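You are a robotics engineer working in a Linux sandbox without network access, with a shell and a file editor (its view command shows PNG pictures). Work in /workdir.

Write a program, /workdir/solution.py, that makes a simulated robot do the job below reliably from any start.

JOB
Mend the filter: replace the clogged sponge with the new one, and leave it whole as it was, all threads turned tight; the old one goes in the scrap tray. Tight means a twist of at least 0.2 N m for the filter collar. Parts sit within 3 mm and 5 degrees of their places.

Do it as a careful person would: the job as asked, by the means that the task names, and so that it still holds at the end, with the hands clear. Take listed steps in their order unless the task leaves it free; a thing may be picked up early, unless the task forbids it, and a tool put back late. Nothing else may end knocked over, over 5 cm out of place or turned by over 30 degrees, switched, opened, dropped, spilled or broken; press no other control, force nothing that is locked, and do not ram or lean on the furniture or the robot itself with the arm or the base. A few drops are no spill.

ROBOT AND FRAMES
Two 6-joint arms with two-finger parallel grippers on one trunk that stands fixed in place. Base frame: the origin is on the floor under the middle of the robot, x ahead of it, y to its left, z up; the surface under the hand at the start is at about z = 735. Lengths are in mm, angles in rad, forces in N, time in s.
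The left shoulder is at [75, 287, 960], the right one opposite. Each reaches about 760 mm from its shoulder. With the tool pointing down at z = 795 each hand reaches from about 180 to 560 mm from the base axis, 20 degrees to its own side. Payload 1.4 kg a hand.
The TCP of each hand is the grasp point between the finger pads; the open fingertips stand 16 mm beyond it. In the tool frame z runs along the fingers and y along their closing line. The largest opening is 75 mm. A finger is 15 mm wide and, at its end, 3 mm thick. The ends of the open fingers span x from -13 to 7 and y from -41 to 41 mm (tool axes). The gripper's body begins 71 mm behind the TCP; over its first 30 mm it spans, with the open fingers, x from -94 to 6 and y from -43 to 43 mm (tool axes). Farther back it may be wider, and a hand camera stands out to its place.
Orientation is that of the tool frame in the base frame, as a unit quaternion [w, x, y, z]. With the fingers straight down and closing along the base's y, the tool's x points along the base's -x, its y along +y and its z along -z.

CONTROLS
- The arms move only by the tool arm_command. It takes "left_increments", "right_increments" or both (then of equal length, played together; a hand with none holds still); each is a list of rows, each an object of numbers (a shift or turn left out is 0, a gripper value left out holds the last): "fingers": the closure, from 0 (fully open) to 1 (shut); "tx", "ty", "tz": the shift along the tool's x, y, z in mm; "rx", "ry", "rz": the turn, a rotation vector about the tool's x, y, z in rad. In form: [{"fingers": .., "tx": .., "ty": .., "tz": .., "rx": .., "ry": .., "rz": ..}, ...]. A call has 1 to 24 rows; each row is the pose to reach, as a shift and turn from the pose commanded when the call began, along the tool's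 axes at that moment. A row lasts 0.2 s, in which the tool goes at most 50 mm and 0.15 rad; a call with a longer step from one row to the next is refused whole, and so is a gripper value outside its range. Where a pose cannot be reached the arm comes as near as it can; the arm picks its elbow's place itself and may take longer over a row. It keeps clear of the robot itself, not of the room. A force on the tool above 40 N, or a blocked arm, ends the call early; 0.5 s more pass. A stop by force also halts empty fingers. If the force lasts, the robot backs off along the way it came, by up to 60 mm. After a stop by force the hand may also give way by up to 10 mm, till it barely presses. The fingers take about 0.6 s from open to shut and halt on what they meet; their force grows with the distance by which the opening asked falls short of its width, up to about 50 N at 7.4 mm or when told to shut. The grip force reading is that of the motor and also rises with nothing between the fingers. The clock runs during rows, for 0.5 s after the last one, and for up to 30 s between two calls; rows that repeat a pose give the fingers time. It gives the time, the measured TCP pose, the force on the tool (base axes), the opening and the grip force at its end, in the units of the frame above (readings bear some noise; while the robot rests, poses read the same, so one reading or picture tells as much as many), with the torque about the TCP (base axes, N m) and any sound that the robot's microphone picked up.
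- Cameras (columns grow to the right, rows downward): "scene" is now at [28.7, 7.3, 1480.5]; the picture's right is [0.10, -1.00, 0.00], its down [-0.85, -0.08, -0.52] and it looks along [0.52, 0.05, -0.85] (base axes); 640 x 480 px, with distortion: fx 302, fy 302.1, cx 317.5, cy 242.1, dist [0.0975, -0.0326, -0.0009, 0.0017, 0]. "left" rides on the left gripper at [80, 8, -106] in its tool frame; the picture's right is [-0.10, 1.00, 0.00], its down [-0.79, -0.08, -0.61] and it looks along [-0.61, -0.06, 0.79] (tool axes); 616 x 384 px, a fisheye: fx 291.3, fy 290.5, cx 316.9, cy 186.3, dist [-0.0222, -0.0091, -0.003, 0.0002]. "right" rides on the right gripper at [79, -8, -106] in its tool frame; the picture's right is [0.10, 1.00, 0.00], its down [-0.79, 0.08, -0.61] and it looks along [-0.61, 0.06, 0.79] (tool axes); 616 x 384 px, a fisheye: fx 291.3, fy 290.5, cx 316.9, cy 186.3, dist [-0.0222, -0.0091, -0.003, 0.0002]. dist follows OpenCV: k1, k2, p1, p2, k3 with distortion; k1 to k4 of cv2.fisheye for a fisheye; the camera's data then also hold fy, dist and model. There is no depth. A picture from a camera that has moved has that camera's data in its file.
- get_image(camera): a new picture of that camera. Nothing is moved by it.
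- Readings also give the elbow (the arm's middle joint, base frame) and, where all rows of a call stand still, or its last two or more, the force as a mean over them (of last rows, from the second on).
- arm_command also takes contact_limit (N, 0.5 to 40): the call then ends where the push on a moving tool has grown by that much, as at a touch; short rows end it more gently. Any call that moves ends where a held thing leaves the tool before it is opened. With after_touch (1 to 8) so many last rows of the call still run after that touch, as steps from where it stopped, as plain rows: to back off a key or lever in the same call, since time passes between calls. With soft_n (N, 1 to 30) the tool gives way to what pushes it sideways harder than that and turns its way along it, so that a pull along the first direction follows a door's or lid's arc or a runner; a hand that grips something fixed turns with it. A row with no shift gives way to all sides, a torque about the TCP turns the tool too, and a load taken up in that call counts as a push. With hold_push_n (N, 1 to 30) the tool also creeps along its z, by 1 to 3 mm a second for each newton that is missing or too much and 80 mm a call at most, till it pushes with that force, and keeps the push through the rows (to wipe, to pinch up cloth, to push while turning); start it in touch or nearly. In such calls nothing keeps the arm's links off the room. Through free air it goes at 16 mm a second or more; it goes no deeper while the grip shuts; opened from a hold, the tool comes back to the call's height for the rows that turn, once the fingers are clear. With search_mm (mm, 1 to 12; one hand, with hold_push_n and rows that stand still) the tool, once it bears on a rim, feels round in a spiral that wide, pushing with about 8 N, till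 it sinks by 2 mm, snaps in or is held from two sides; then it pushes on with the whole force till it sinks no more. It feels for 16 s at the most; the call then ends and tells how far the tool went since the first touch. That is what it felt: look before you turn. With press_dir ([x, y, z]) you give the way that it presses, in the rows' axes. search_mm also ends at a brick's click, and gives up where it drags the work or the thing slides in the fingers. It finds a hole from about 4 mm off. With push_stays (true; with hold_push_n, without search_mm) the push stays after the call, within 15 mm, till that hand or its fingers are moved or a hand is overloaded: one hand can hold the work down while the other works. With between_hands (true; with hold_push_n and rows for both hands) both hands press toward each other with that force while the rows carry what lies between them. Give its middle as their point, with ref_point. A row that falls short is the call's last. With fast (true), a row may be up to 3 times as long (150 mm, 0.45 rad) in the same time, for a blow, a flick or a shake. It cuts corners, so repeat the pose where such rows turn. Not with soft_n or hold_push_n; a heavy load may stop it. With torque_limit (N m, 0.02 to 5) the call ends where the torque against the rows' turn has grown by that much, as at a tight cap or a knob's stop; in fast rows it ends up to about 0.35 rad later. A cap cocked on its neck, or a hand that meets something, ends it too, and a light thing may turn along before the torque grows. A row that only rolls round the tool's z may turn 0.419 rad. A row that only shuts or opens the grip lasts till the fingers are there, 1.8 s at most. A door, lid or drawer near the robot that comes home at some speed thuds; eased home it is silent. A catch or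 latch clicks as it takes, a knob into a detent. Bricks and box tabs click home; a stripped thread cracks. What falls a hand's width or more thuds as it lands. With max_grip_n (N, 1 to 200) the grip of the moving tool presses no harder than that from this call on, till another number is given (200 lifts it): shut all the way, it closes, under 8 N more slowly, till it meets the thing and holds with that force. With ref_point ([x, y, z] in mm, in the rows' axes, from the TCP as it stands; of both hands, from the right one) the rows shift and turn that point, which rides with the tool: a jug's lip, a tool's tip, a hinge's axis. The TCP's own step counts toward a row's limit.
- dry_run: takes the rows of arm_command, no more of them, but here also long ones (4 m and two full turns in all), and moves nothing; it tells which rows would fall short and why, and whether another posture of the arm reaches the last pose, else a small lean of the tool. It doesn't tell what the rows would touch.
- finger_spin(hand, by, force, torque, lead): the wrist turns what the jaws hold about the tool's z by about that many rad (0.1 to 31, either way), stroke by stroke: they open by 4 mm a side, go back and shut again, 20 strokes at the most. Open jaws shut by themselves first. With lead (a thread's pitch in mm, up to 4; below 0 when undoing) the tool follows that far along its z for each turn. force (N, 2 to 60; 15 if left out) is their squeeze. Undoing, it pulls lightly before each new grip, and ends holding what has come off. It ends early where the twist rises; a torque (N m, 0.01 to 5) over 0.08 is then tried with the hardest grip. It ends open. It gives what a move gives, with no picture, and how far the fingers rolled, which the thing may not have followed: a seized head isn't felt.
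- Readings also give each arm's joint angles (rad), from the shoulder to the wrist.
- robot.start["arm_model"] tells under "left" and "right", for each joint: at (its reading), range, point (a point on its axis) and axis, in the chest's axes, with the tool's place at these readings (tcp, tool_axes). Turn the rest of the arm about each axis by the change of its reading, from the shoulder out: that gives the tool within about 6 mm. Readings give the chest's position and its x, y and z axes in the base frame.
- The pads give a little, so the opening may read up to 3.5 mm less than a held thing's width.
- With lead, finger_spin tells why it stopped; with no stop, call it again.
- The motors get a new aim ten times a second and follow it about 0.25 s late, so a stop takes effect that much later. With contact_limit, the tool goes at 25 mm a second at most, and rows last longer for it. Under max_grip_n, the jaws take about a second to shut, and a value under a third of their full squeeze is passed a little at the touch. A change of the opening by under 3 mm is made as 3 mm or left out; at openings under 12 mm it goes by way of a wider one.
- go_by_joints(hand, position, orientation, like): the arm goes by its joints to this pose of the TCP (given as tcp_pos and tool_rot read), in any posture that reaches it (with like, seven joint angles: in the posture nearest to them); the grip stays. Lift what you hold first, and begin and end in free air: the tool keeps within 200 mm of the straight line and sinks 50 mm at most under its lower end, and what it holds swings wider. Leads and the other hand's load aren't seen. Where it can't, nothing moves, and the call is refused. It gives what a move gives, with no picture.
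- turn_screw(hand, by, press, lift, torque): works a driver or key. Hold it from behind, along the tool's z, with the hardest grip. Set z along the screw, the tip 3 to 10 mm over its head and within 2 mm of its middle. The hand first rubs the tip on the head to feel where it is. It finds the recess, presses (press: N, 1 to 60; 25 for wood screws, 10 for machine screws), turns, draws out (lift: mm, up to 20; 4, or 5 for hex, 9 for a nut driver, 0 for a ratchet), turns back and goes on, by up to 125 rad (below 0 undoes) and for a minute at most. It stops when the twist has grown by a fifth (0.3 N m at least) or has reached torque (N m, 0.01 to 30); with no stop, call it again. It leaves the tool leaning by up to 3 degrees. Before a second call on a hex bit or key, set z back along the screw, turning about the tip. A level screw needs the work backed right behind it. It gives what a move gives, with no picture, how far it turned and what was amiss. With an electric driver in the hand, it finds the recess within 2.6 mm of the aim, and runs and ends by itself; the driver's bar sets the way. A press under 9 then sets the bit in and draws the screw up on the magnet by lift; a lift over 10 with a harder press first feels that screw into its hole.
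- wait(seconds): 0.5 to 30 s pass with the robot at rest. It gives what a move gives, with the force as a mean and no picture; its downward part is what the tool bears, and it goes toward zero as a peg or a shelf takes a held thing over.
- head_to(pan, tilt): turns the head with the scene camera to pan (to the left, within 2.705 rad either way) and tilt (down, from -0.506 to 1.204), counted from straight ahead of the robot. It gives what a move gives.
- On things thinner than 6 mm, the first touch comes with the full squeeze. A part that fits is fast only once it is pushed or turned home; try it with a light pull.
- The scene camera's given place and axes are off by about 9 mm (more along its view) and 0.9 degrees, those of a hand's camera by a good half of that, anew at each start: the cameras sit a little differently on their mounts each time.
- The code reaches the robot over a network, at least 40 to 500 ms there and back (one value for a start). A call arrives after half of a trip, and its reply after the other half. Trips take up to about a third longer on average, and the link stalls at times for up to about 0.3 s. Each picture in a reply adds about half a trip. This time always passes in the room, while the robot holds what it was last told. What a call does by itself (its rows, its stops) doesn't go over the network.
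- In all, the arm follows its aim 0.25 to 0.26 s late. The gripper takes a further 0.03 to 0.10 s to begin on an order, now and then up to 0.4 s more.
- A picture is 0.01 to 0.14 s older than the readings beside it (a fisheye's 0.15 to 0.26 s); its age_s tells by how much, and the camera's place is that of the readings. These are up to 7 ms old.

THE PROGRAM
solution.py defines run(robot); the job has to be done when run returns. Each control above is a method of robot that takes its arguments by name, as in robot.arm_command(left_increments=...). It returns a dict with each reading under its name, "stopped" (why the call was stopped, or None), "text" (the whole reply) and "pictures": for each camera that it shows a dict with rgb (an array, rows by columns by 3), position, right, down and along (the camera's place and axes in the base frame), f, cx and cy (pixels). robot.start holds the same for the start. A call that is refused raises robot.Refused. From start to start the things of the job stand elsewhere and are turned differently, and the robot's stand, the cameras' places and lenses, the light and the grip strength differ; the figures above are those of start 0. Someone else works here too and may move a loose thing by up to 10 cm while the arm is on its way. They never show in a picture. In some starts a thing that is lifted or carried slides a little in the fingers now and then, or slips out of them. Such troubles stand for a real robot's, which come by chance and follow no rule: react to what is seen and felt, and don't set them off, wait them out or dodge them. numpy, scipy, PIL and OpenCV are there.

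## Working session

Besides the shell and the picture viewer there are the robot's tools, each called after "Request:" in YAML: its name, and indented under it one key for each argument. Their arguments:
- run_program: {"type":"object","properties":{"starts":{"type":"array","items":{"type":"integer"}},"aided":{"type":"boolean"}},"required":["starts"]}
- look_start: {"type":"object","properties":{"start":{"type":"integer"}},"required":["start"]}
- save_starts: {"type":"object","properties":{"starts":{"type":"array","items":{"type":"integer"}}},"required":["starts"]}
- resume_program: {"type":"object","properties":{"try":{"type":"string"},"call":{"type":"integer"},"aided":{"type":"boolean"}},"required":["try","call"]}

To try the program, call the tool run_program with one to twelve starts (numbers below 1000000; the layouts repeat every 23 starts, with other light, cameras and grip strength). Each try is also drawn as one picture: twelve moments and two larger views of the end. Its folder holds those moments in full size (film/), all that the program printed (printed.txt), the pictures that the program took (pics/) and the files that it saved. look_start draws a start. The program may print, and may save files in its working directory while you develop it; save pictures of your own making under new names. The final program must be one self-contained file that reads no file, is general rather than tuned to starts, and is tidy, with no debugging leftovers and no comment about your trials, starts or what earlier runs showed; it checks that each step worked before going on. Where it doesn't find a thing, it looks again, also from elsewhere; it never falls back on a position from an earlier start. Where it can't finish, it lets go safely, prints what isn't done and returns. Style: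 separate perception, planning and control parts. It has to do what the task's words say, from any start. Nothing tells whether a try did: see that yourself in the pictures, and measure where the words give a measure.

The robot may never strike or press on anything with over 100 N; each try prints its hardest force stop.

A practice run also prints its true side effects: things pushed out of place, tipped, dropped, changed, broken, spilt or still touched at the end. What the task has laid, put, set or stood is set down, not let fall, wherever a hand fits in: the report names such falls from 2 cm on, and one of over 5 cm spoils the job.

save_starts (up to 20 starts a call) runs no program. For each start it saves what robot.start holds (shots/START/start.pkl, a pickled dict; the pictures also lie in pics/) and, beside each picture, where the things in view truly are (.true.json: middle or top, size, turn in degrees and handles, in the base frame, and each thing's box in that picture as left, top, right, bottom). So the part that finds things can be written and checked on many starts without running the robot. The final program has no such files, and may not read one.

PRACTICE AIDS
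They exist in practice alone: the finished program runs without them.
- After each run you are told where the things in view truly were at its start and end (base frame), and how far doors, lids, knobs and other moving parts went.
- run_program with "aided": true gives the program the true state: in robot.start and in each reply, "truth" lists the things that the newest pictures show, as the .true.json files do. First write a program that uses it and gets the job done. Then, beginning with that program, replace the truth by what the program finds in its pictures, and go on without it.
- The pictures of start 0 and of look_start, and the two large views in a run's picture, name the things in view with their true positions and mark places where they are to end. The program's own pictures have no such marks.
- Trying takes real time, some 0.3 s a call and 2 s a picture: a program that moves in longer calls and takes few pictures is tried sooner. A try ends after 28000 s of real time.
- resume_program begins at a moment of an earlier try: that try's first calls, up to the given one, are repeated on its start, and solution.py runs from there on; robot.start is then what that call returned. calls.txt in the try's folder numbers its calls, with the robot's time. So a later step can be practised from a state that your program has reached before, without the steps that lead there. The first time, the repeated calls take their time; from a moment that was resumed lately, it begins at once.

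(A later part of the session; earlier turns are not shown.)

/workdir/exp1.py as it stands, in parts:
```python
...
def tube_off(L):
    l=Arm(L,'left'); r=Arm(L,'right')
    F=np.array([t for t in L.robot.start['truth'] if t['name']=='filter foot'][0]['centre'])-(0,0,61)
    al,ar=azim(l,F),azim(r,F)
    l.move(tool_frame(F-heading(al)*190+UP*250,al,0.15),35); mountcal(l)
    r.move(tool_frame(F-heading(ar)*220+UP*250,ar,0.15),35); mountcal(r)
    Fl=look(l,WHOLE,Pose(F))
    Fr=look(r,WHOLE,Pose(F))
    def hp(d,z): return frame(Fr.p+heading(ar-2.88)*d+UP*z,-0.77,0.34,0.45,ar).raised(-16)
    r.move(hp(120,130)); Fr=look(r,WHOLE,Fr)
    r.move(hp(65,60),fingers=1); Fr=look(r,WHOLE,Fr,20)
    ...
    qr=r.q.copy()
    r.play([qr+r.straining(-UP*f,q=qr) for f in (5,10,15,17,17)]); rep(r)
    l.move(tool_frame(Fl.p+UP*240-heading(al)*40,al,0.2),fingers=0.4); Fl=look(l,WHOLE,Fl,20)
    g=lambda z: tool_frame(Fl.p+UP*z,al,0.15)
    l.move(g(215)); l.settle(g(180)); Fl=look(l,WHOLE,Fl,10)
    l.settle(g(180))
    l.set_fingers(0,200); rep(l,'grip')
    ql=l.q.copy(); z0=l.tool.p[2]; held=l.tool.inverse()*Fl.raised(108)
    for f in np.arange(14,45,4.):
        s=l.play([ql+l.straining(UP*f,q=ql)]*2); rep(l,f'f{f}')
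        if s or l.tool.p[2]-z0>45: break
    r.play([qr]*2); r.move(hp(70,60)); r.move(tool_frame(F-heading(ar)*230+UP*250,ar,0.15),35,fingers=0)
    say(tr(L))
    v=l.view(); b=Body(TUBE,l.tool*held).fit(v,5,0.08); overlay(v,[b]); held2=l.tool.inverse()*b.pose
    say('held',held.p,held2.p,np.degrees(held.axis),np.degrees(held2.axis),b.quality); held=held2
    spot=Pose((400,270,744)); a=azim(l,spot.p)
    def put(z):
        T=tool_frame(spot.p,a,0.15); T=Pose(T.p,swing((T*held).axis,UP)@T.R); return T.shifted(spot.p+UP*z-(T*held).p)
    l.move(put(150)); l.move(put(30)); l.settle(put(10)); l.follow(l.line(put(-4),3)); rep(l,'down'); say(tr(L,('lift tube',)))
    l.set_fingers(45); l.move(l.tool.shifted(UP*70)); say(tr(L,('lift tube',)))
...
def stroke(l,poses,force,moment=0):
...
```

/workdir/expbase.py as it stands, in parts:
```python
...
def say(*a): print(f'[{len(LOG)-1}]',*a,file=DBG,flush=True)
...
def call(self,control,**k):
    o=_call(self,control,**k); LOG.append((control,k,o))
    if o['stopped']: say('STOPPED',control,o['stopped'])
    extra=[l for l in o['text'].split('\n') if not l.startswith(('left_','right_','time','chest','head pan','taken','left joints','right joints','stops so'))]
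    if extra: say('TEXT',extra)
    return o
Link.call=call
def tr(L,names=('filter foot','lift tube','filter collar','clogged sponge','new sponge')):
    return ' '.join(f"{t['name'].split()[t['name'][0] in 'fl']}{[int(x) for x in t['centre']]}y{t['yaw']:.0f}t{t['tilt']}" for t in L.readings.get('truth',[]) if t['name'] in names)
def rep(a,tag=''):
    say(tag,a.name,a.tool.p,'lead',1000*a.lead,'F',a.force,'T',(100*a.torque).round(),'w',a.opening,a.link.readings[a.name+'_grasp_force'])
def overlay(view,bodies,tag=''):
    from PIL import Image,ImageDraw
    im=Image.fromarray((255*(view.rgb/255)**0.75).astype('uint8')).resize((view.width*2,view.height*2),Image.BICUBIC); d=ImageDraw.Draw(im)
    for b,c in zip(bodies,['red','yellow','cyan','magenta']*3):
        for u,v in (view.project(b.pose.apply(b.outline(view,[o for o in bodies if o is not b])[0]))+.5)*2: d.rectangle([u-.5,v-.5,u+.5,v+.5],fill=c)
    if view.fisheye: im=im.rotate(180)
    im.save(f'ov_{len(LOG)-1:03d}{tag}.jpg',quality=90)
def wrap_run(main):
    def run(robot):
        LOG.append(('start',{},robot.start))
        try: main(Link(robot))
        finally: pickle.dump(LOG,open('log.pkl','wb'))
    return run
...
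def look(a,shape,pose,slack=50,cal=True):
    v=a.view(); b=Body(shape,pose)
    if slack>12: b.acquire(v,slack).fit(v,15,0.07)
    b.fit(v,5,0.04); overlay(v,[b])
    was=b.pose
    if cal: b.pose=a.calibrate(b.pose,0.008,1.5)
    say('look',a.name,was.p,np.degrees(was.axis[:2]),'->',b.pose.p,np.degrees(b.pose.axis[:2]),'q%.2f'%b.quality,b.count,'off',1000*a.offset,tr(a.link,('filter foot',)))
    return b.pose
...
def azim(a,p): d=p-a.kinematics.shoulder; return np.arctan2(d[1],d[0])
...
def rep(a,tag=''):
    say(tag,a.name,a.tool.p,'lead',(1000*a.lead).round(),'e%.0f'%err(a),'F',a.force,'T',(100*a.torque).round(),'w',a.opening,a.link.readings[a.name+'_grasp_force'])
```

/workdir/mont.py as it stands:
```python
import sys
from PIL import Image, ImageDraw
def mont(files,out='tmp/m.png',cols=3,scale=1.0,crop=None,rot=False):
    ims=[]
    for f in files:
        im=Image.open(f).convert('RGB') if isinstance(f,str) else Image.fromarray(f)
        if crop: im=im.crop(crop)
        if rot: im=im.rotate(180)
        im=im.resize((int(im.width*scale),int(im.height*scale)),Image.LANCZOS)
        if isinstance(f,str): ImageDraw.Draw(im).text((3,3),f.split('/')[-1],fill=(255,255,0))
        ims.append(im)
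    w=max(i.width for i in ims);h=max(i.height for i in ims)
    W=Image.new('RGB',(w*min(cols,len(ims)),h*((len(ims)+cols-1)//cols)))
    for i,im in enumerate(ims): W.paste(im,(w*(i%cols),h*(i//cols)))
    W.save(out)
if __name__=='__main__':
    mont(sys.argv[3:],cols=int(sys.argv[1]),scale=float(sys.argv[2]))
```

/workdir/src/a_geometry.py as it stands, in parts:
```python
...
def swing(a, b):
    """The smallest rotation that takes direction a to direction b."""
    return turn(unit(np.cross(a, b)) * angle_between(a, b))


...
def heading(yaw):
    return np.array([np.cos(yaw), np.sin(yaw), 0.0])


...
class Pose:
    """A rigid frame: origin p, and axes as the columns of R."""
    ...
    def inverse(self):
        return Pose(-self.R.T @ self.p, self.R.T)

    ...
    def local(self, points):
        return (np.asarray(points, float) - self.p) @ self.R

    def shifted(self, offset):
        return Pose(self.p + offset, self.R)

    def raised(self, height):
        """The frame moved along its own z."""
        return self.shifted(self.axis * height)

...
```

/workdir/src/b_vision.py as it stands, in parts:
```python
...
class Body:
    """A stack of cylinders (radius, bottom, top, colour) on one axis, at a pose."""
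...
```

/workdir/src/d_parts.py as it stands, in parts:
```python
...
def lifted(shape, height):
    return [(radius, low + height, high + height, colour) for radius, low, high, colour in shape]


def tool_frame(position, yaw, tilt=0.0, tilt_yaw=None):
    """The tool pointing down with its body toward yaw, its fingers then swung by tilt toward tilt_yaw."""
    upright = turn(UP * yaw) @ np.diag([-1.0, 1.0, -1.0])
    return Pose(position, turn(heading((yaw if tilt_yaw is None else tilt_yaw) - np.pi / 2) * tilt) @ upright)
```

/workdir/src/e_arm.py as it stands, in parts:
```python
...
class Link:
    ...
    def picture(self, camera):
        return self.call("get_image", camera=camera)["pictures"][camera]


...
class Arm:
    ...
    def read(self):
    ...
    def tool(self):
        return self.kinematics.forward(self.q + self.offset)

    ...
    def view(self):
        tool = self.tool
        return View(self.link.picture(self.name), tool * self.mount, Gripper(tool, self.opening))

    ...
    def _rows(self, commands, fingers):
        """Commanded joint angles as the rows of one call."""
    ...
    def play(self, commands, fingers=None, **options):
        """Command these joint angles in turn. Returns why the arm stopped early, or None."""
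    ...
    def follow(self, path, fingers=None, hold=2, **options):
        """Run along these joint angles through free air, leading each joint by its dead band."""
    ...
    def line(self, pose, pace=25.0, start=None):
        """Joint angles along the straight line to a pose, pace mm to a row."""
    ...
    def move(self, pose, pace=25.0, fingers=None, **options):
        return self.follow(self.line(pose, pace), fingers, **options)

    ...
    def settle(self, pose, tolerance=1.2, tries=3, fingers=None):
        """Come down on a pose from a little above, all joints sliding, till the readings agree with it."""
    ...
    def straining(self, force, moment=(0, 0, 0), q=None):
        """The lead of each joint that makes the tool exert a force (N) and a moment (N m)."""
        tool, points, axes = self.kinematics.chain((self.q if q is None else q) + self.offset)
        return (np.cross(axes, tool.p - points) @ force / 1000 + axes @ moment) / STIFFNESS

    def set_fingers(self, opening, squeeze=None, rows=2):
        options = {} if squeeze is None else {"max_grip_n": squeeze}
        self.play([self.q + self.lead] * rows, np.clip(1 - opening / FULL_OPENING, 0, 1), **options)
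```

```bash
cd /workdir && cut -c1-180 runs/014_start0/dbg.txt | tail -n +8 | head -120
```

```text
[16]  right [408.    5.8 771.3] lead [  2.  87.  48.  21. 159. -36.] e76 F [-0.3  0.1 17.1] T [ 5. 10.  1.] w 0.0 38.5
[18] look left [421.7  40.8 744.9] [-1.   0.8] -> [418.   42.8 744.4] [-0.4  0.4] q0.77 266 off [ -0.   12.2 -16.   83.6 -10.3  -5.2] foot[433, 51, 805]y-52t0
[23] look left [417.4  42.4 743.3] [-0.4  0.5] -> [416.   43.9 743.9] [-0.3  0.3] q0.75 316 off [  0.   11.  -16.1  89.   -9.1  -4.8] foot[433, 52, 805]y-52t0
[27] grip left [417.   43.4 928.9] lead [ 3.  6.  8. -7.  5.  5.] e5 F [-3.9  4.1 -0.3] T [-7. 12.  2.] w 20.2 49.6
[28] f14.0 left [417.6  43.9 932.4] lead [  0. -69. -36.   1.  -4.   1.] e42 F [ -2.1   2.3 -11.3] T [-5. -7.  6.] w 20.2 50.0
[29] f18.0 left [417.6  43.7 933.2] lead [ -0. -89. -48.   2.  -5.  -0.] e54 F [ -7.6   4.7 -16.6] T [ -1. -22.   7.] w 20.2 50.4
[30] f22.0 left [418.3  43.7 934.4] lead [   0. -110.  -54.    1.   -5.   -1.] e65 F [  1.8  -3.3 -14.5] T [  6. -16.   8.] w 20.2 50.0
[31] f26.0 left [418.7  43.7 935.6] lead [   2. -129.  -65.    3.   -2.    1.] e77 F [ -1.7   0.8 -18.6] T [ 13. -30.   8.] w 20.2 49.7
[32] f30.0 left [420.4  43.7 937.3] lead [   1. -149.  -74.    7.  -11.    1.] e88 F [ -1.9   1.  -22.3] T [ 22. -41.   7.] w 20.2 49.9
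[33] STOPPED arm_command stopped in row 2 (left hand): the arm was blocked; the commanded pose is now the measured one
[33] TEXT ['heard: pop', 'stopped in row 2 (left hand): the arm was blocked; the commanded pose is now the measured one']
[33] f34.0 left [424.7  41.9 954.1] lead [0. 0. 0. 0. 0. 0.] e0 F [ 0.9 -0.8 -2.4] T [1. 7. 1.] w 20.0 49.5
[36] foot[444, 59, 805]y-52t0 new[517, -157, 769]y90t0 collar[444, 59, 842]y-52t0 tube[438, 52, 911]y-55t1 clogged[444, 59, 809]y-52t0
[37] held [14.1 -0.3 75.7] [14.9  0.1 77.4] [ -8.8   0.3 -56.6] [-11.2  -0.6 -56.2] 0.6369024765096354
[43] down left [400.8 270.7 821.6] lead [ 1.  6. 15. -7.  2. -1.] e7 F [-2.   1.4  3.8] T [ 1. 13. -6.] w 20.0 50.1
[43] tube[415, 273, 787]y-27t2
[45] tube[416, 272, 786]y-27t0
[47] look left [427.9  51.8 743.5] [-0.2  0.2] -> [427.4  52.3 743.7] [-0.1  0.1] q0.83 224 off [  0.   10.1 -15.5  90.2  -8.8  -4.7] foot[444, 59, 805]y-52t0
[49] look left [430.1  51.8 747.2] [0.2 0.2] -> [427.8  53.6 746. ] [0.1 0. ] q0.75 270 off [  0.    1.8  -0.5  84.   -9.5 -13.2] foot[444, 59, 805]y-52t0
[51] look left [423.2  53.8 743.5] [ 0.  -0.3] -> [422.8  53.6 743.7] [ 0.  -0.2] q0.81 226 off [  0.   -1.4   3.9  81.8 -10.9 -15.7] foot[444, 59, 805]y-52t0
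[52] collar [422.9  54.4 834. ] 0.7249143869996886 108.95597059262093
[55] [422.8  53.6 852.7] left [422.6  53.6 851.6] lead [ 2.  6.  7. -7.  5.  4.] e4 F [-4.3  3.4 -1.6] T [ 0. -1. -6.] w 75.0 0.1
[56] grip left [423.6  53.9 852.9] lead [  3.   5.  14. -12.   1.   5.] e6 F [-2.5  1.8  1.2] T [ 4. -8.  2.] w 43.5 49.9
[56] foot[444, 59, 805]y-41t0 collar[444, 59, 842]y-41t0
[57] press left [423.2  52.6 847.7] lead [  0. 108.  54. -52. -64.   0.] e65 F [-4.3  3.3 16.9] T [9. 1. 1.] w 43.5 49.3
[58] y-0.8 q6 -0.72 left [424.1  53.9 847.1] lead [ -6. 111.  59. -60. -63.  20.] e67 F [-4.6  4.  18.5] T [  6.  19. -12.] w 43.5 49.6
[58] foot[444, 59, 805]y-41t0 collar[444, 59, 842]y-36t0
[59] y-0.7 q6 -0.63 left [424.4  53.9 847.3] lead [ -7. 110.  61. -68. -59.  25.] e67 F [-5.8  4.3 17.7] T [  3.  -2. -11.] w 43.5 49.5
[59] foot[444, 59, 805]y-41t0 collar[444, 59, 842]y-30t0
[60] y-0.5 q6 -0.45 left [424.9  54.1 847.7] lead [ -6. 107.  67. -82. -44.  28.] e66 F [-2.8  3.9 17.8] T [ 13.  52. -10.] w 43.5 49.6
[60] foot[444, 59, 805]y-41t0 collar[444, 59, 842]y-19t0
[61] y0 q6 0.01 left [425.6  54.5 848.5] lead [ -5. 100.  68. -96.  -1.  28.] e62 F [-1.5  2.  18.6] T [  8.  43. -14.] w 43.5 49.7
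[61] foot[444, 59, 805]y-41t0 collar[444, 59, 842]y10t0
[62] y0.9 q6 0.84 left [426.1  55.8 848.8] lead [ -7.  84.  86. -79.  56.  26.] e62 F [ 4.3 -1.8 20.7] T [17. 26. -8.] w 43.5 49.1
[62] foot[444, 59, 805]y-41t0 collar[444, 59, 843]y61t0
[63] relax left [424.7  55.2 853. ] lead [-1. 12. -5. -3.  5. -1.] e4 F [-7.6  4.6  0.4] T [ -2. -15.   0.] w 43.5 49.9
[64] foot[444, 59, 805]y-41t0 collar[444, 59, 843]y62t0
[66] look left [424.3  52.  745.5] [-0.1  0.1] -> [424.8  51.6 744.9] [-0.1  0.1] q0.79 241 off [  0.    2.8  -1.1  82.8 -10.8 -14.7] foot[444, 59, 805]y-41t0
[67] collar [424.6  52.6 835.6] 0.7075485724342997 110.56466505280298
[70] [424.8  51.6 855.4] left [425.1  52.3 855. ] lead [ 2.  6.  7. -7.  5.  4.] e4 F [-0.7  0.8  0. ] T [3. 4. 0.] w 75.0 0.1
[71] grip left [426.2  51.5 855.7] lead [2. 9. 5. 0. 3. 1.] e6 F [1.6 0.  2.3] T [14. 22.  2.] w 37.7 50.3
[71] foot[446, 59, 805]y-41t0 collar[446, 59, 843]y49t0
[72] press left [426.   50.8 854.3] lead [ -0.  39.  21. -20. -22.   0.] e24 F [ 4.  -2.3  8.1] T [19. 60.  1.] w 37.7 50.0
[73] y0.9 q6 0.83 left [428.7  55.9 855.3] lead [  0.  23.  42. -38.  17.  30.] e21 F [ 6.5 -1.2  9.3] T [-25. -10. -13.] w 37.7 49.8
[73] foot[445, 61, 805]y-38t0 collar[445, 61, 844]y152t0
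[74] relax left [428.   56.1 856.6] lead [ 1.  4. -3. -2.  3. -1.] e1 F [-2.7  2.4  0.5] T [-21. -18.  -3.] w 37.7 49.8
[75] foot[445, 61, 805]y-38t0 collar[445, 61, 844]y152t0
[77] look left [426.1  53.9 744.7] [-0.2 -0.1] -> [426.2  53.7 744.5] [-0.1 -0. ] q0.79 240 off [  0.    4.   -2.4  83.  -11.5 -15.8] foot[445, 61, 805]y-38t0
[78] collar [425.8  54.7 835.9] 0.7105452488493318 110.94054111484729
[80] [426.2  53.7 855.4] left [425.8  53.5 856.4] lead [ 2.  6.  7. -7.  5.  4.] e4 F [-4.4  3.3 -0.3] T [ 1.  4. -2.] w 74.8 0.1
[81] grip left [425.6  53.5 856.4] lead [  2.   4.  10. -10.   5.   1.] e4 F [-2.7  2.4  0.4] T [-8.  2.  1.] w 38.6 49.8
[81] foot[445, 61, 805]y-38t0 collar[445, 61, 844]y152t0
[82] press left [425.2  52.9 854.9] lead [  1.  43.  16. -17. -20.   0.] e24 F [-4.8  4.6  5. ] T [ 5.  9. -2.] w 38.6 49.6
[83] y0.9 q6 0.83 left [429.8  55.  855.9] lead [ -5.  18.  54. -44.  20.  30.] e23 F [ 4.6 -2.4  9.5] T [ -1. -11.  -9.] w 38.6 50.1
[83] foot[445, 58, 805]y-30t0 collar[445, 58, 844]y-106t0
[84] relax left [428.8  54.1 857.2] lead [-2.  4. -2. -1.  1.  0.] e2 F [-4.1  2.9  0.7] T [-13. -18.   0.] w 38.6 49.9
[85] lift left [432.9  51.5 865. ] lead [ -2. -39.  -3.  15. -24.   0.] e19 F [-4.6  3.2 -6.4] T [ -1. -16.  -1.] w 38.6 50.0
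[85] foot[451, 55, 811]y-30t1 collar[451, 55, 850]y-106t1
[87] foot[450, 56, 805]y-31t0 collar[450, 56, 844]y-107t0
[89] look left [431.   49.1 744.6] [-0.2 -0. ] -> [430.9  49.  744.4] [-0.1  0. ] q0.78 241 off [  0.    4.8  -3.1  83.3 -12.  -16. ] foot[450, 56, 805]y-31t0
[90] collar [430.7  49.9 836.8] 0.7226217200273175 111.76657735789502
[93] [430.9  49.  856.2] left [432.9  47.6 859.5] lead [ 2.  6.  7. -7.  5.  4.] e4 F [-2.8  3.6  0.6] T [-6.  3. -4.] w 74.8 0.1
[94] grip left [432.5  47.6 859.7] lead [  3.   5.  10. -11.   9.   5.] e4 F [0.7 0.2 2.2] T [-7. 36.  2.] w 38.4 49.8
[94] foot[452, 56, 805]y-30t0 collar[452, 56, 844]y-106t0
[95] press left [431.8  47.7 857.5] lead [  2.  44.  12. -14. -19.  -1.] e24 F [-6.3  5.3  5. ] T [-10.  32.   1.] w 38.4 50.3
[96] y0.9 q6 0.83 left [436.8  52.5 858.5] lead [ -2.  20.  60. -47.   9.  29.] e25 F [ 6.5 -3.2 10.9] T [ -4.  -4. -14.] w 38.2 49.6
[96] foot[451, 56, 805]y-30t0 collar[451, 56, 845]y-3t0
[97] relax left [436.   52.3 860.3] lead [-1.  6. -3. -1.  1. -1.] e2 F [-0.3 -0.9  2.4] T [-16. -16.   0.] w 38.2 49.7
[98] lift left [434.9  51.5 862.6] lead [ -3. -37. -29.  19. -24.  -1.] e26 F [-1.   1.2 -6.7] T [ 0. -5. -1.] w 38.2 49.5
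[98] foot[451, 56, 805]y-30t0 collar[451, 56, 845]y-3t0
[100] foot[451, 56, 805]y-30t0 collar[451, 56, 845]y-3t0
[102] look left [432.5  49.5 744.5] [-0.1 -0.1] -> [432.5  49.3 744.4] [-0.1 -0.1] q0.78 242 off [  0.    5.1  -3.3  83.  -12.5 -16.3] foot[451, 56, 805]y-30t0
[103] collar [432.2  50.7 838. ] 0.7169050717894652 113.01050497154074
[106] [432.5  49.3 857.4] left [433.8  48.9 859.8] lead [ 2.  6.  7. -7.  5.  4.] e4 F [-5.   3.4 -0.8] T [-3. -1. -4.] w 75.0 0.1
[107] grip left [433.5  48.7 860.1] lead [  2.   4.  12. -12.   5.   2.] e5 F [ 1.2 -0.2  1.6] T [ 0. 20.  1.] w 38.4 50.5
[107] foot[453, 57, 805]y-30t0 collar[453, 57, 845]y-3t0
[108] press left [433.   48.6 857.7] lead [  1.  43.  13. -13. -22.   1.] e24 F [-5.4  5.1  4.5] T [2. 7. 2.] w 38.4 50.2
[109] y0.9 q6 0.83 left [437.7  50.3 858.9] lead [ -7.  20.  56. -40.  11.  27.] e25 F [1.3 0.2 7.7] T [  3.   1. -12.] w 38.4 49.6
[109] foot[453, 54, 805]y-26t0 collar[453, 54, 846]y99t0
[110] relax left [436.4  49.4 860.5] lead [-2.  4. -1. -3.  3. -2.] e2 F [-6.2  2.6 -2.9] T [-7. -6. -6.] w 38.4 49.5
[111] lift left [441.2  46.2 869.7] lead [ -2. -40.   4.  10. -23.  -2.] e18 F [-1.4  1.1 -5.4] T [-1. -9. -3.] w 38.4 49.8
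[111] foot[460, 50, 812]y-26t1 collar[459, 50, 853]y99t1
[113] foot[457, 53, 805]y-26t0 collar[457, 53, 846]y99t0
[115] look left [438.8  45.6 744.3] [-0. -0.] -> [438.8  45.6 744.2] [-0. -0.] q0.79 239 off [  0.    5.   -2.8  82.4 -12.4 -15.3] foot[457, 53, 805]y-26t0
[116] collar [438.6  46.7 838.3] 0.7642794238295928 113.26079633402549
[119] [438.8  45.6 857.5] left [438.3  45.2 857.8] lead [ 2.  6.  7. -7.  5.  4.] e4 F [-7.2  5.4  0. ] T [-4.  2.  0.] w 75.0 0.0
[120] grip left [438.9  45.4 859. ] lead [ 3.  8.  9. -8.  3.  3.] e6 F [-2.2  1.4  0.4] T [ 4. 17.  0.] w 38.4 50.3
[120] foot[458, 53, 805]y-26t0 collar[458, 53, 846]y103t0
[121] press left [438.6  45.2 857.1] lead [ -0.  40.  21. -22. -25.  -0.] e25 F [-9.   7.4  4.6] T [-4.  5.  0.] w 38.4 49.4
[122] y0.9 q6 0.83 left [442.8  48.7 858.5] lead [ -2.  18.  59. -49.  17.  32.] e24 F [ 7.6 -3.3 11.1] T [  2.  10. -12.] w 38.4 50.3
[122] foot[458, 53, 805]y-26t0 collar[458, 52, 847]y-155t0
[123] relax left [441.8  48.7 859.8] lead [ 0.  6. -7.  0.  3. -6.] e2 F [-4.8  2.8 -0.1] T [ 1. -9.  8.] w 38.4 49.7
[124] lift left [444.6  46.6 867.1] lead [ -0. -33. -18.  23. -23.  -4.] e21 F [-6.   2.6 -6.1] T [ -3. -10.   4.] w 38.4 50.1
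[124] foot[463, 50, 810]y-26t1 collar[462, 50, 852]y-154t1
[126] foot[462, 51, 805]y-26t0 collar[462, 51, 847]y-154t0
[128] look left [443.4  43.9 744.3] [-0.1  0.1] -> [443.2  43.9 744.2] [-0.1  0.1] q0.79 240 off [  0.    5.1  -2.8  82.7 -12.4 -14.5] foot[462, 51, 805]y-26t0
[129] collar [442.6  44.9 839.3] 0.7233858261093493 114.32380600325382
[132] [443.2  43.9 858.5] left [443.9  44.5 858.4] lead [ 2.  6.  7. -7.  5.  4.] e4 F [-1.7  1.6 -0.1] T [ 3.  3. -3.] w 75.0 0.0
[133] grip left [442.9  44.2 858.4] lead [  2.   3.  12. -13.   8.   4.] e4 F [-6.1  4.6  0.1] T [-1.  3. -3.] w 43.2 50.4
[133] foot[463, 51, 805]y-26t0 collar[463, 51, 847]y-161t0
[134] press left [442.9  43.6 856.2] lead [  0.  41.  20. -19. -22.   2.] e25 F [-4.5  3.8  4.3] T [6. 1. 7.] w 43.2 49.6
[135] y0.9 q6 0.83 left [447.1  46.8 857.4] lead [ -5.  17.  53. -42.  12.  31.] e22 F [ 6.6 -2.  10.5] T [-21. -15. -12.] w 43.2 49.9
[135] foot[463, 51, 805]y-26t0 collar[463, 51, 848]y-59t0
[136] relax left [445.5  46.3 858.6] lead [ -1.   9. -12.   4.   4.  -1.] e2 F [-4.7  1.8 -0.2] T [ -3. -13.   0.] w 43.2 50.1
[137] lift left [444.2  45.8 860.8] lead [ -3. -37. -35.  22. -22.  -1.] e28 F [-7.1  3.5 -8. ] T [-7. -8.  4.] w 43.2 50.3
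[137] foot[463, 51, 805]y-26t0 collar[463, 51, 848]y-58t0
[139] foot[463, 51, 805]y-26t0 collar[463, 51, 848]y-58t0
[141] look left [444.9  43.3 744.5] [-0.1  0.1] -> [444.8  43.4 744.4] [-0.1  0.1] q0.78 240 off [  0.    5.6  -3.3  83.  -12.3 -13.5] foot[463, 51, 805]y-26t0
[142] collar [444.5  44.7 840.5] 0.7241339225677063 115.47715656652247
[145] [444.8  43.4 859.9] left [445.3  43.2 859. ] lead [ 2.  6.  7. -7.  5.  4.] e5 F [-3.5  2.  -0.1] T [ 1.  6. -1.] w 75.0 0.0
[146] grip left [446.1  42.2 860.7] lead [  1.   5.  16. -11.   3.   3.] e7 F [-1.9  2.5  0.5] T [ 7.  8. -4.] w 37.7 49.9
[146] foot[465, 50, 805]y-26t0 collar[465, 50, 848]y-71t0
[147] press left [445.9  41.6 858.5] lead [  1.  42.  19. -18. -20.   1.] e25 F [-4.   3.8  5.1] T [ 9. 14.  0.] w 37.7 49.4
[148] y0.9 q6 0.83 left [450.8  45.2 860.1] lead [ -3.   6.  79. -55.  15.  27.] e24 F [ 6.7 -2.9 10.4] T [-25. -25. -13.] w 37.7 49.5
[148] foot[465, 50, 805]y-25t0 collar[465, 50, 848]y32t0
[149] relax left [449.3  44.8 861.6] lead [-2.  5. -3. -3.  1.  0.] e2 F [-12.1   6.1  -4.2] T [-17. -10.  -2.] w 37.7 49.8
[150] lift left [452.4  42.8 868.1] lead [ -1. -46.  -1.  10. -23.   1.] e23 F [-7.   3.7 -7.3] T [ -1. -14.  -2.] w 37.7 49.6
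[150] foot[470, 47, 809]y-24t1 collar[469, 47, 853]y32t1
[152] foot[470, 49, 805]y-24t0 collar[470, 49, 848]y32t0
[154] look left [445.5  44.9 739. ] [ 0.9 -0.6] -> [445.9  44.7 739.8] [ 0.7 -0.5] q0.78 225 off [ -0.2  -1.3   6.3  77.  -12.3 -13.5] foot[470, 49, 805]y-24t0
```

```bash
cd /workdir && cut -c1-150 runs/014_start0/dbg.txt | tail -n +128 | grep -v -E "relax|press|lead \[ 2.  6.  7. -7" ; ./py - <<'EOF'
from mont import mont
import glob
f=sorted(glob.glob('/workdir/runs/014_start0/ov_*.jpg'))
print(f)
mont([f[i] for i in (8,9,10,12,-9,-7,-5,-3,-1)],cols=3,scale=0.9,crop=(370,200,870,700))
EOF
```

```text
[155] collar [452.2  41.6 842.4] 0.7263356981222616 117.4111109001351
[159] grip left [446.9  45.  857.1] lead [ 3.  6.  7. -5.  3.  2.] e5 F [-7.6  6.4 -0.9] T [-3. -7. -3.] w 44.6 50.1
[159] foot[467, 49, 805]y-24t0 collar[467, 49, 848]y32t0
[161] y0.9 q6 0.84 left [451.5  40.1 856.8] lead [-17.   7.  78. -43.   9.  16.] e26 F [ 4.5 -4.   9. ] T [ 12.  -5. -10.] w 44.6 49.9
[161] foot[469, 45, 805]y-21t0 collar[469, 45, 849]y134t0
[163] lift left [456.4  34.8 872.1] lead [ -3. -50.  36. -10. -23.  -3.] e15 F [ 0.3 -0.4 -4.5] T [ -3. -10.  -1.] w 44.6 50.3
[163] foot[477, 40, 817]y-21t2 collar[476, 41, 861]y134t2
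[165] foot[472, 44, 805]y-21t0 collar[472, 44, 849]y134t0
[167] look left [454.2  36.1 744.4] [-0. -0.] -> [454.2  36.1 744.3] [-0. -0.] q0.78 236 off [ -0.1  -0.9   6.   77.  -12.3 -12.7] foot[472, 44, 805]y
[168] collar [454.5  37.3 843.4] 0.7311929312203272 118.41538216119329
[172] grip left [455.1  35.4 860.3] lead [ 2.  8.  2. -5.  5.  6.] e4 F [ 5.4 -4.   2. ] T [-1. 12. -3.] w 44.2 50.2
[172] foot[472, 44, 805]y-21t0 collar[472, 44, 849]y134t0
[174] STOPPED arm_command stopped in row 11 (left hand): the force on the tool passed its limit at 40 N (the readings are from after the stop); the co
[174] TEXT ['stopped in row 11 (left hand): the force on the tool passed its limit at 40 N (the readings are from after the stop); the commanded pose 
[174] y0.9 q6 -0.04 left [488.8  13.4 864.8] lead [0. 0. 0. 0. 0. 0.] e0 F [-30.7  22.4  -0.3] T [-29. -36.   1.] w 43.7 48.3
[174] foot[491, 29, 805]y-34t0 collar[491, 29, 850]y-176t0
[175] STOPPED arm_command stopped in row 1 (left hand): the arm was blocked; the commanded pose is now the measured one
[175] TEXT ['stopped in row 1 (left hand): the arm was blocked; the commanded pose is now the measured one']
[176] lift left [473.6  25.3 847.4] lead [   1. -194.  183. -157.    4.   -0.] e60 F [ 5.1 -4.3 -7.2] T [ 7. 17.  3.] w 43.7 47.7
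[176] foot[506, 20, 835]y-34t5 collar[502, 22, 880]y-176t5
[178] foot[541, -3, 805]y-34t0 collar[541, -3, 850]y-175t0
[180] look left [461.6  27.8 750.6] [-5.7  3.5] -> [463.1  32.5 749.1] [-5.6  3.3] q0.09 169 off [ -9.7  11.3 -13.6  87.3 -11.3  -9.9] foot[541, -3, 8
[181] collar [455.   38.6 848.7] 0.0809781898057381 123.65228300260571
[185] grip left [466.   30.2 855.9] lead [  3.  44. -39.  24.   5.   5.] e12 F [-0.3  0.6 -2.1] T [ 1.  4. -2.] w 0.0 36.5
[185] foot[541, -3, 805]y-34t0 collar[541, -3, 850]y-175t0
[187] y0.9 q6 0.84 left [469.1  31.  860.9] lead [ -7. -52. 154. -65.  19.  18.] e15 F [ 0.1  0.2 -2.4] T [-7.  2. -6.] w 0.0 36.3
[187] foot[541, -3, 805]y-34t0 collar[541, -3, 850]y-175t0
[189] lift left [476.2  21.7 909.2] lead [ -0.   1.  69. -23.  -3.  -1.] e18 F [-3.4  1.5 -3.5] T [11.  2.  4.] w 0.0 35.9
[189] foot[541, -3, 805]y-34t0 collar[541, -3, 850]y-175t0
[191] foot[541, -3, 805]y-34t0 collar[541, -3, 850]y-175t0
[192] STOPPED arm_command stopped in row 23 (left hand): the arm was blocked; the commanded pose is now the measured one
[192] TEXT ['stopped in row 23 (left hand): the arm was blocked; the commanded pose is now the measured one']
[193] look left [465.7  33.6 749.2] [-5.4  3.1] -> [467.8  38.8 748.2] [-5.3  2.8] q0.02 189 off [-20.5  18.5 -23.3  93.7  -9.9  -5.9] foot[541, -3, 8
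[194] collar [457.6  45.4 853. ] 0.02900585550292067 127.99031139606439
[196] STOPPED arm_command stopped in row 2 (left hand): the arm was blocked (hand on something outside); the commanded pose is now the measured one
[196] TEXT ['left hand out of reach, approached as far as the arm can: row 1 (row 1: joint 4 at its end (1 is at the shoulder); short by 20.0 mm and 0
[196] [467.8  38.8 876.2] left [491.2  20.7 829.1] lead [0. 0. 0. 0. 0. 0.] e0 F [ 0.6 -1.5 -2.5] T [ 9.  4. -1.] w 75.0 0.1
[197] grip left [504.2  10.3 847. ] lead [-0. 28. 15. 41.  1. -0.] e26 F [-4.   2.3 -1.9] T [-3. -7.  1.] w 0.0 32.4
[197] foot[557, -7, 805]y-32t0 collar[557, -7, 850]y-173t0
[199] STOPPED arm_command stopped in row 3 (left hand): the force on the tool passed its limit at 40 N (the readings are from after the stop); the com
[199] TEXT ['stopped in row 3 (left hand): the force on the tool passed its limit at 40 N (the readings are from after the stop); the commanded pose i
[199] y0.9 q6 -0.83 left [483.6  21.2 814.2] lead [0. 0. 0. 0. 0. 0.] e0 F [ 3.6 -2.9 -1.7] T [10.  7.  6.] w 9.9 0.1
[199] foot[557, -7, 805]y-32t0 collar[557, -7, 850]y-173t0
[201] lift left [492.5  17.  841. ] lead [  1.   6. -40.  30.  20.   7.] e8 F [ 9.7 -7.  -0.6] T [ 2. 11.  6.] w 0.0 0.0
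[201] foot[557, -7, 805]y-32t0 collar[557, -7, 850]y-173t0
[203] foot[570, -7, 805]y-33t0 collar[570, -7, 850]y-174t0
[206] foot[570, -7, 805]y-33t0 new[517, -157, 769]y90t0 collar[570, -7, 850]y-174t0 tube[416, 272, 786]y-27t0 clogged[572, -7, 809]y-11t0
['/workdir/runs/014_start0/ov_005.jpg', '/workdir/runs/014_start0/ov_006.jpg', '/workdir/runs/014_start0/ov_008.jpg', '/workdir/runs/014_start0/ov_010.jpg', '/workdir/runs/014_start0/ov_014.jpg', '/workdir/runs/014_start0/ov_018.jpg', '/workdir/runs/014_start0/ov_023.jpg', '/workdir/runs/014_start0/ov_037.jpg', '/workdir/runs/014_start0/ov_047.jpg', '/workdir/runs/014_start0/ov_049.jpg', '/workdir/runs/014_start0/ov_051.jpg', '/workdir/runs/014_start0/ov_052.jpg', '/workdir/runs/014_start0/ov_066.jpg', '/workdir/runs/014_start0/ov_067.jpg', '/workdir/runs/014_start0/ov_077.jpg', '/workdir/runs/014_start0/ov_078.jpg', '/workdir/runs/014_start0/ov_089.jpg', '/workdir/runs/014_start0/ov_090.jpg', '/workdir/runs/014_start0/ov_102.jpg', '/workdir/runs/014_start0/ov_103.jpg', '/workdir/runs/014_start0/ov_115.jpg', '/workdir/runs/014_start0/ov_116.jpg', '/workdir/runs/014_start0/ov_128.jpg', '/workdir/runs/014_start0/ov_129.jpg', '/workdir/runs/014_start0/ov_141.jpg', '/workdir/runs/014_start0/ov_142.jpg', '/workdir/runs/014_start0/ov_154.jpg', '/workdir/runs/014_start0/ov_155.jpg', '/workdir/runs/014_start0/ov_167.jpg', '/workdir/runs/014_start0/ov_168.jpg', '/workdir/runs/014_start0/ov_180.jpg', '/workdir/runs/014_start0/ov_181.jpg', '/workdir/runs/014_start0/ov_193.jpg', '/workdir/runs/014_start0/ov_194.jpg']
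```

View /workdir/tmp/m.png

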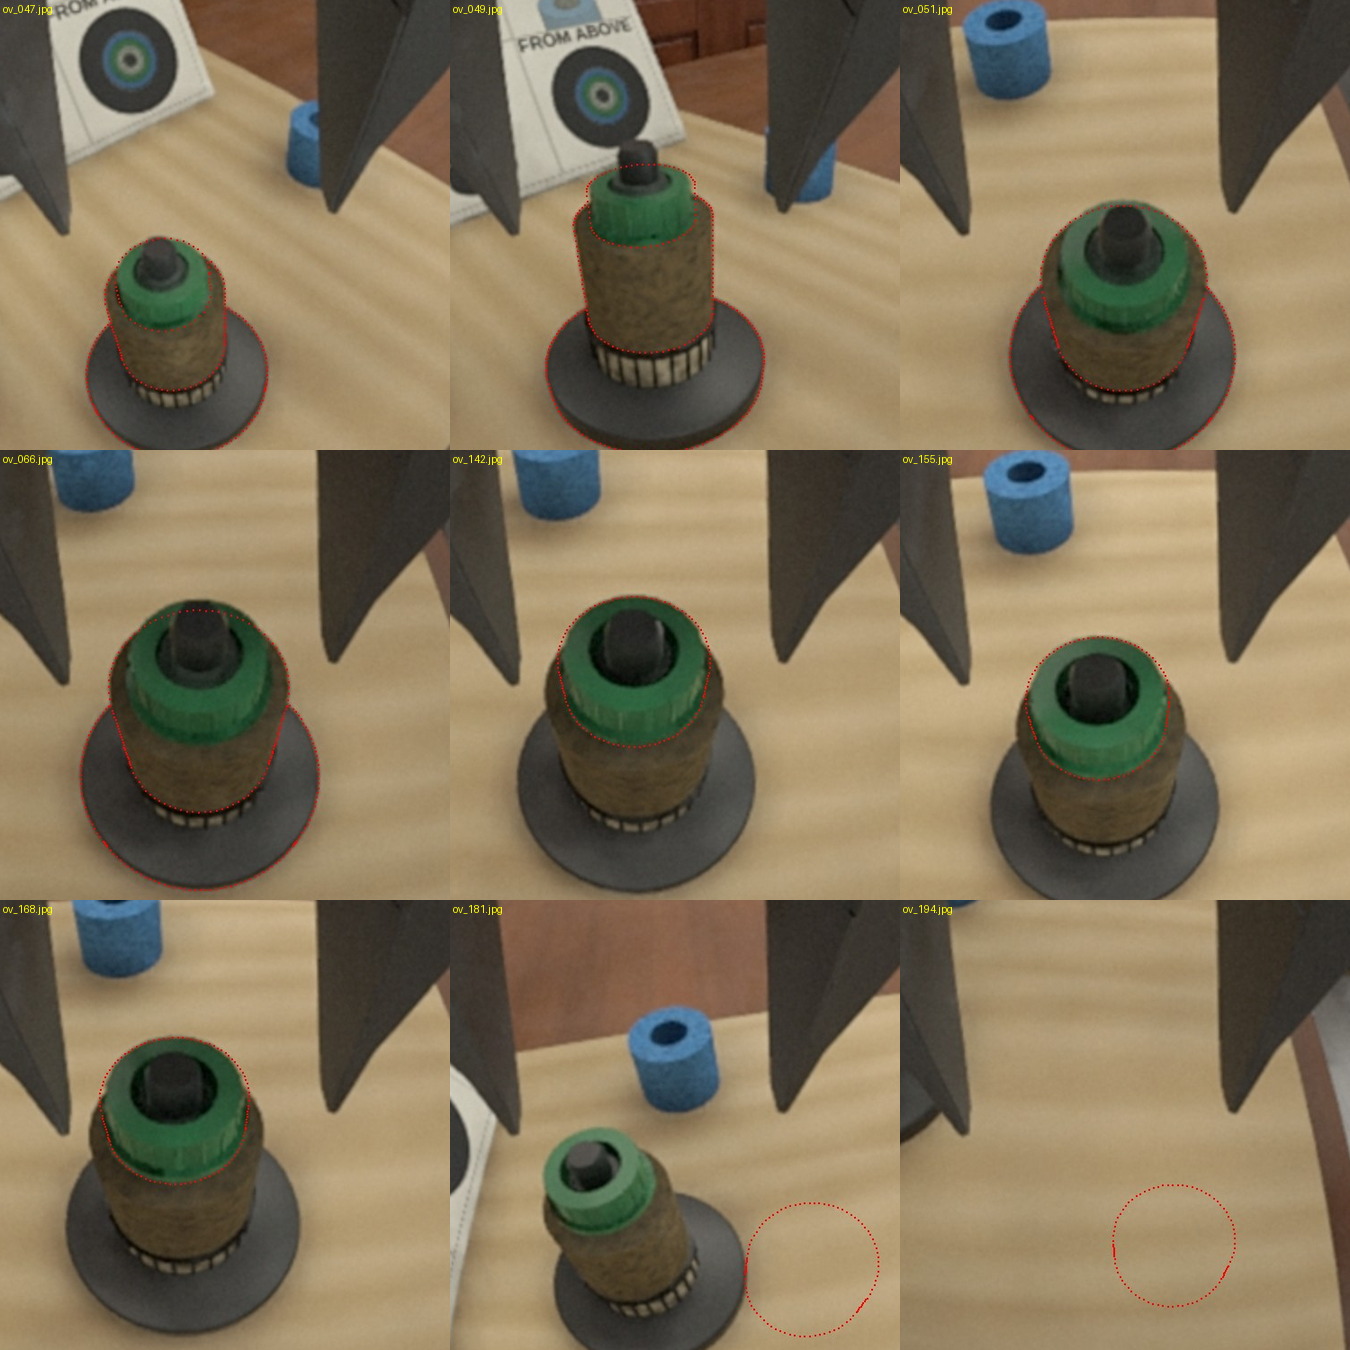

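```bash
cd /workdir && ./py - <<'EOF'
s=open('exp1.py').read()
old=s[s.index("    for f in np.arange(14,45,4.):"):s.index("    r.play([qr]*2)")]
new='''    for f in (22,28,34,40,46):
        fs=[min(f,x) for x in (14,25,36,46)]+[f,f]+[max(14,f-11),max(14,f-22),14]
        hs=[max(17,0.8*x) for x in fs[1:]+[14]]; hs=[17+min(h-17,9*(i+1)) for i,h in enumerate(hs)]
        cl=[ql+l.straining(UP*x,q=ql) for x in fs]; cr=[qr+r.straining(-UP*x,q=qr) for x in hs]
        o=L.call('arm_command',left_increments=l._rows(cl,None),right_increments=r._rows(cr,None))
        l.lead=cl[-1]-l.q; r.lead=cr[-1]-r.q
        rep(l,f'f{f}'); rep(r); say(tr(L,('filter foot',)))
        if o['stopped'] or l.tool.p[2]-z0>25: break
'''
s=s.replace(old,new)
s+='''
def put_down(l,held,spot,tilt=0.2,z=0):
    a=azim(l,spot)
    def put(h):
        T=tool_frame(spot,a,tilt); T=Pose(T.p,swing((T*held).axis,UP)@T.R); return T.shifted(spot+UP*h-(T*held).p)
    l.move(put(150)); l.move(put(30)); l.settle(put(10)); l.follow(l.line(put(-4),3)); rep(l,'down')
    l.set_fingers(75); l.move(l.tool.shifted(UP*90))
def collar_off(L,l,Fl,al):
    names=('filter foot','filter collar'); z=107; zs=[]
    F0=Fl.p.copy()
    g=lambda yaw,z,p: tool_frame(p+UP*z,al+yaw,0.25)
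    for k in range(12):
        l.move(g(-1.4,z+14,Fl.p),fingers=0); v=l.view(); b=Body(FOOT+lifted(OLD_SPONGE,40),Fl).fit(v,5,0.03); Fl=b.pose
        c=Body(COLLAR,Fl.raised(z-17)).fit(v,3,0.005); overlay(v,[b,c]); h=Fl.local(c.pose.p); z=h[2]+17; zs.append(h[2]); say('collar',h,c.quality,b.quality)
        l.settle(g(-1.4,z,Fl.p)); l.set_fingers(0,200); rep(l,'grip')
        if k>2 and zs[-1]-zs[-3]<1.0: break
        f=15 if k==0 else 8
        p0=Fl.p
        stroke(l,[g(-1.4+2.8*s,z,p0+(F0-p0)*(1,1,0)*s) for s in np.linspace(0,1,26)],-UP*f); rep(l,'turned'); say(tr(L,names))
        q=l.q.copy(); l.play([q]*2); l.set_fingers(75); Fl=Pose(np.r_[l.tool.p[:2],Fl.p[2]])
    held=l.tool.inverse()*c.pose
    l.move(l.tool.shifted(UP*45),8); say(tr(L,names))
    v=l.view(); b=Body(COLLAR,l.tool*held).fit(v,4,0.08); overlay(v,[b]); held=l.tool.inverse()*b.pose; say('held',held.p,held.axis,b.quality)
    put_down(l,held,np.array([390,170,744.])); say(tr(L,names))
    return Fl
'''
open('exp1.py','w').write(s)
EOF
cat > solution.py <<'EOF'
exec(open('/workdir/exp1.py').read())
def main(L):
    l,r,Fl,al,ar=tube_off(L)
    Fl=collar_off(L,l,Fl,al)
    S=FOOT+lifted(OLD_SPONGE,40)
    l.move(tool_frame(Fl.p+UP*150-heading(al)*30,al,0.3)); Fl=look(l,S,Fl,20)
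    g=lambda z: tool_frame(Fl.p+UP*z,al,0.25)
    l.move(g(100)); l.settle(g(76)); Fl=look(l,S,Fl,10); l.settle(g(76)); l.set_fingers(0,15); rep(l,'sponge')
    held=l.tool.inverse()*Fl.raised(40)
    for z in (90,110,140,180): l.move(g(z),6); rep(l); say(tr(L,('filter foot','clogged sponge')))
    L.picture('left')
    put_down(l,held,np.array([540,222,748.]),0.3); say(tr(L))
    l.move(tool_frame(Fl.p+UP*200-heading(al)*30,al,0.3)); Fl=look(l,FOOT,Fl,20)
    l.move(tool_frame(Fl.p+UP*120-heading(al)*50,al,0.7)); Fl=look(l,FOOT,Fl,20)
    l.move(tool_frame(Fl.p+UP*110-heading(al)*40,al,1.0)); Fl=look(l,FOOT,Fl,20)
    l.move(tool_frame(Fl.p+UP*160-heading(al)*10,al,0.25)); Fl=look(l,FOOT,Fl,20)
    L.picture('right');L.picture('scene'); say(tr(L))
run=wrap_run(main)
EOF
```

```text
(no output)
```

Request:
run_program:
  starts: [0]
  aided: true

```text
start 0: the program ran to its end; ended at 219 s after 127 calls; force stops 0; side effects: none; picture: runs/015_start0/film.png
truly, at the start (base frame, mm): filter foot middle [433.0, 51.0, 805.0], turned -52.0 degrees; new sponge middle [517.0, -157.0, 769.0], turned 90.0 degrees; filter collar middle [433.0, 51.0, 842.0], turned -52.0 degrees; lift tube middle [433.0, 51.0, 895.0], turned -52.0 degrees; clogged sponge middle [433.0, 51.0, 809.0], turned -52.0 degrees; airlift scrap top [553.0, 227.0, 748.0], turned -90.0 degrees; scrap tray middle [553.0, 227.0, 755.0], turned -90.0 degrees; filter work board middle [601.0, 47.0, 739.0], turned -90.0 degrees
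truly, at the end (base frame, mm): filter foot middle [562.0, 212.0, 809.0], turned -109.0 degrees; new sponge middle [517.0, -157.0, 769.0], turned 90.0 degrees; filter collar middle [562.0, 212.0, 847.0], turned 54.0 degrees; lift tube middle [413.0, 273.0, 786.0], turned -27.0 degrees; clogged sponge middle [562.0, 210.0, 813.0], turned 154.0 degrees; airlift scrap top [565.0, 214.0, 748.0], turned -99.0 degrees; scrap tray middle [565.0, 214.0, 755.0], turned -99.0 degrees; filter work board middle [601.0, 47.0, 739.0], turned -90.0 degrees; filter leaflet middle [760.0, 45.0, 877.0], turned -90.0 degrees
```

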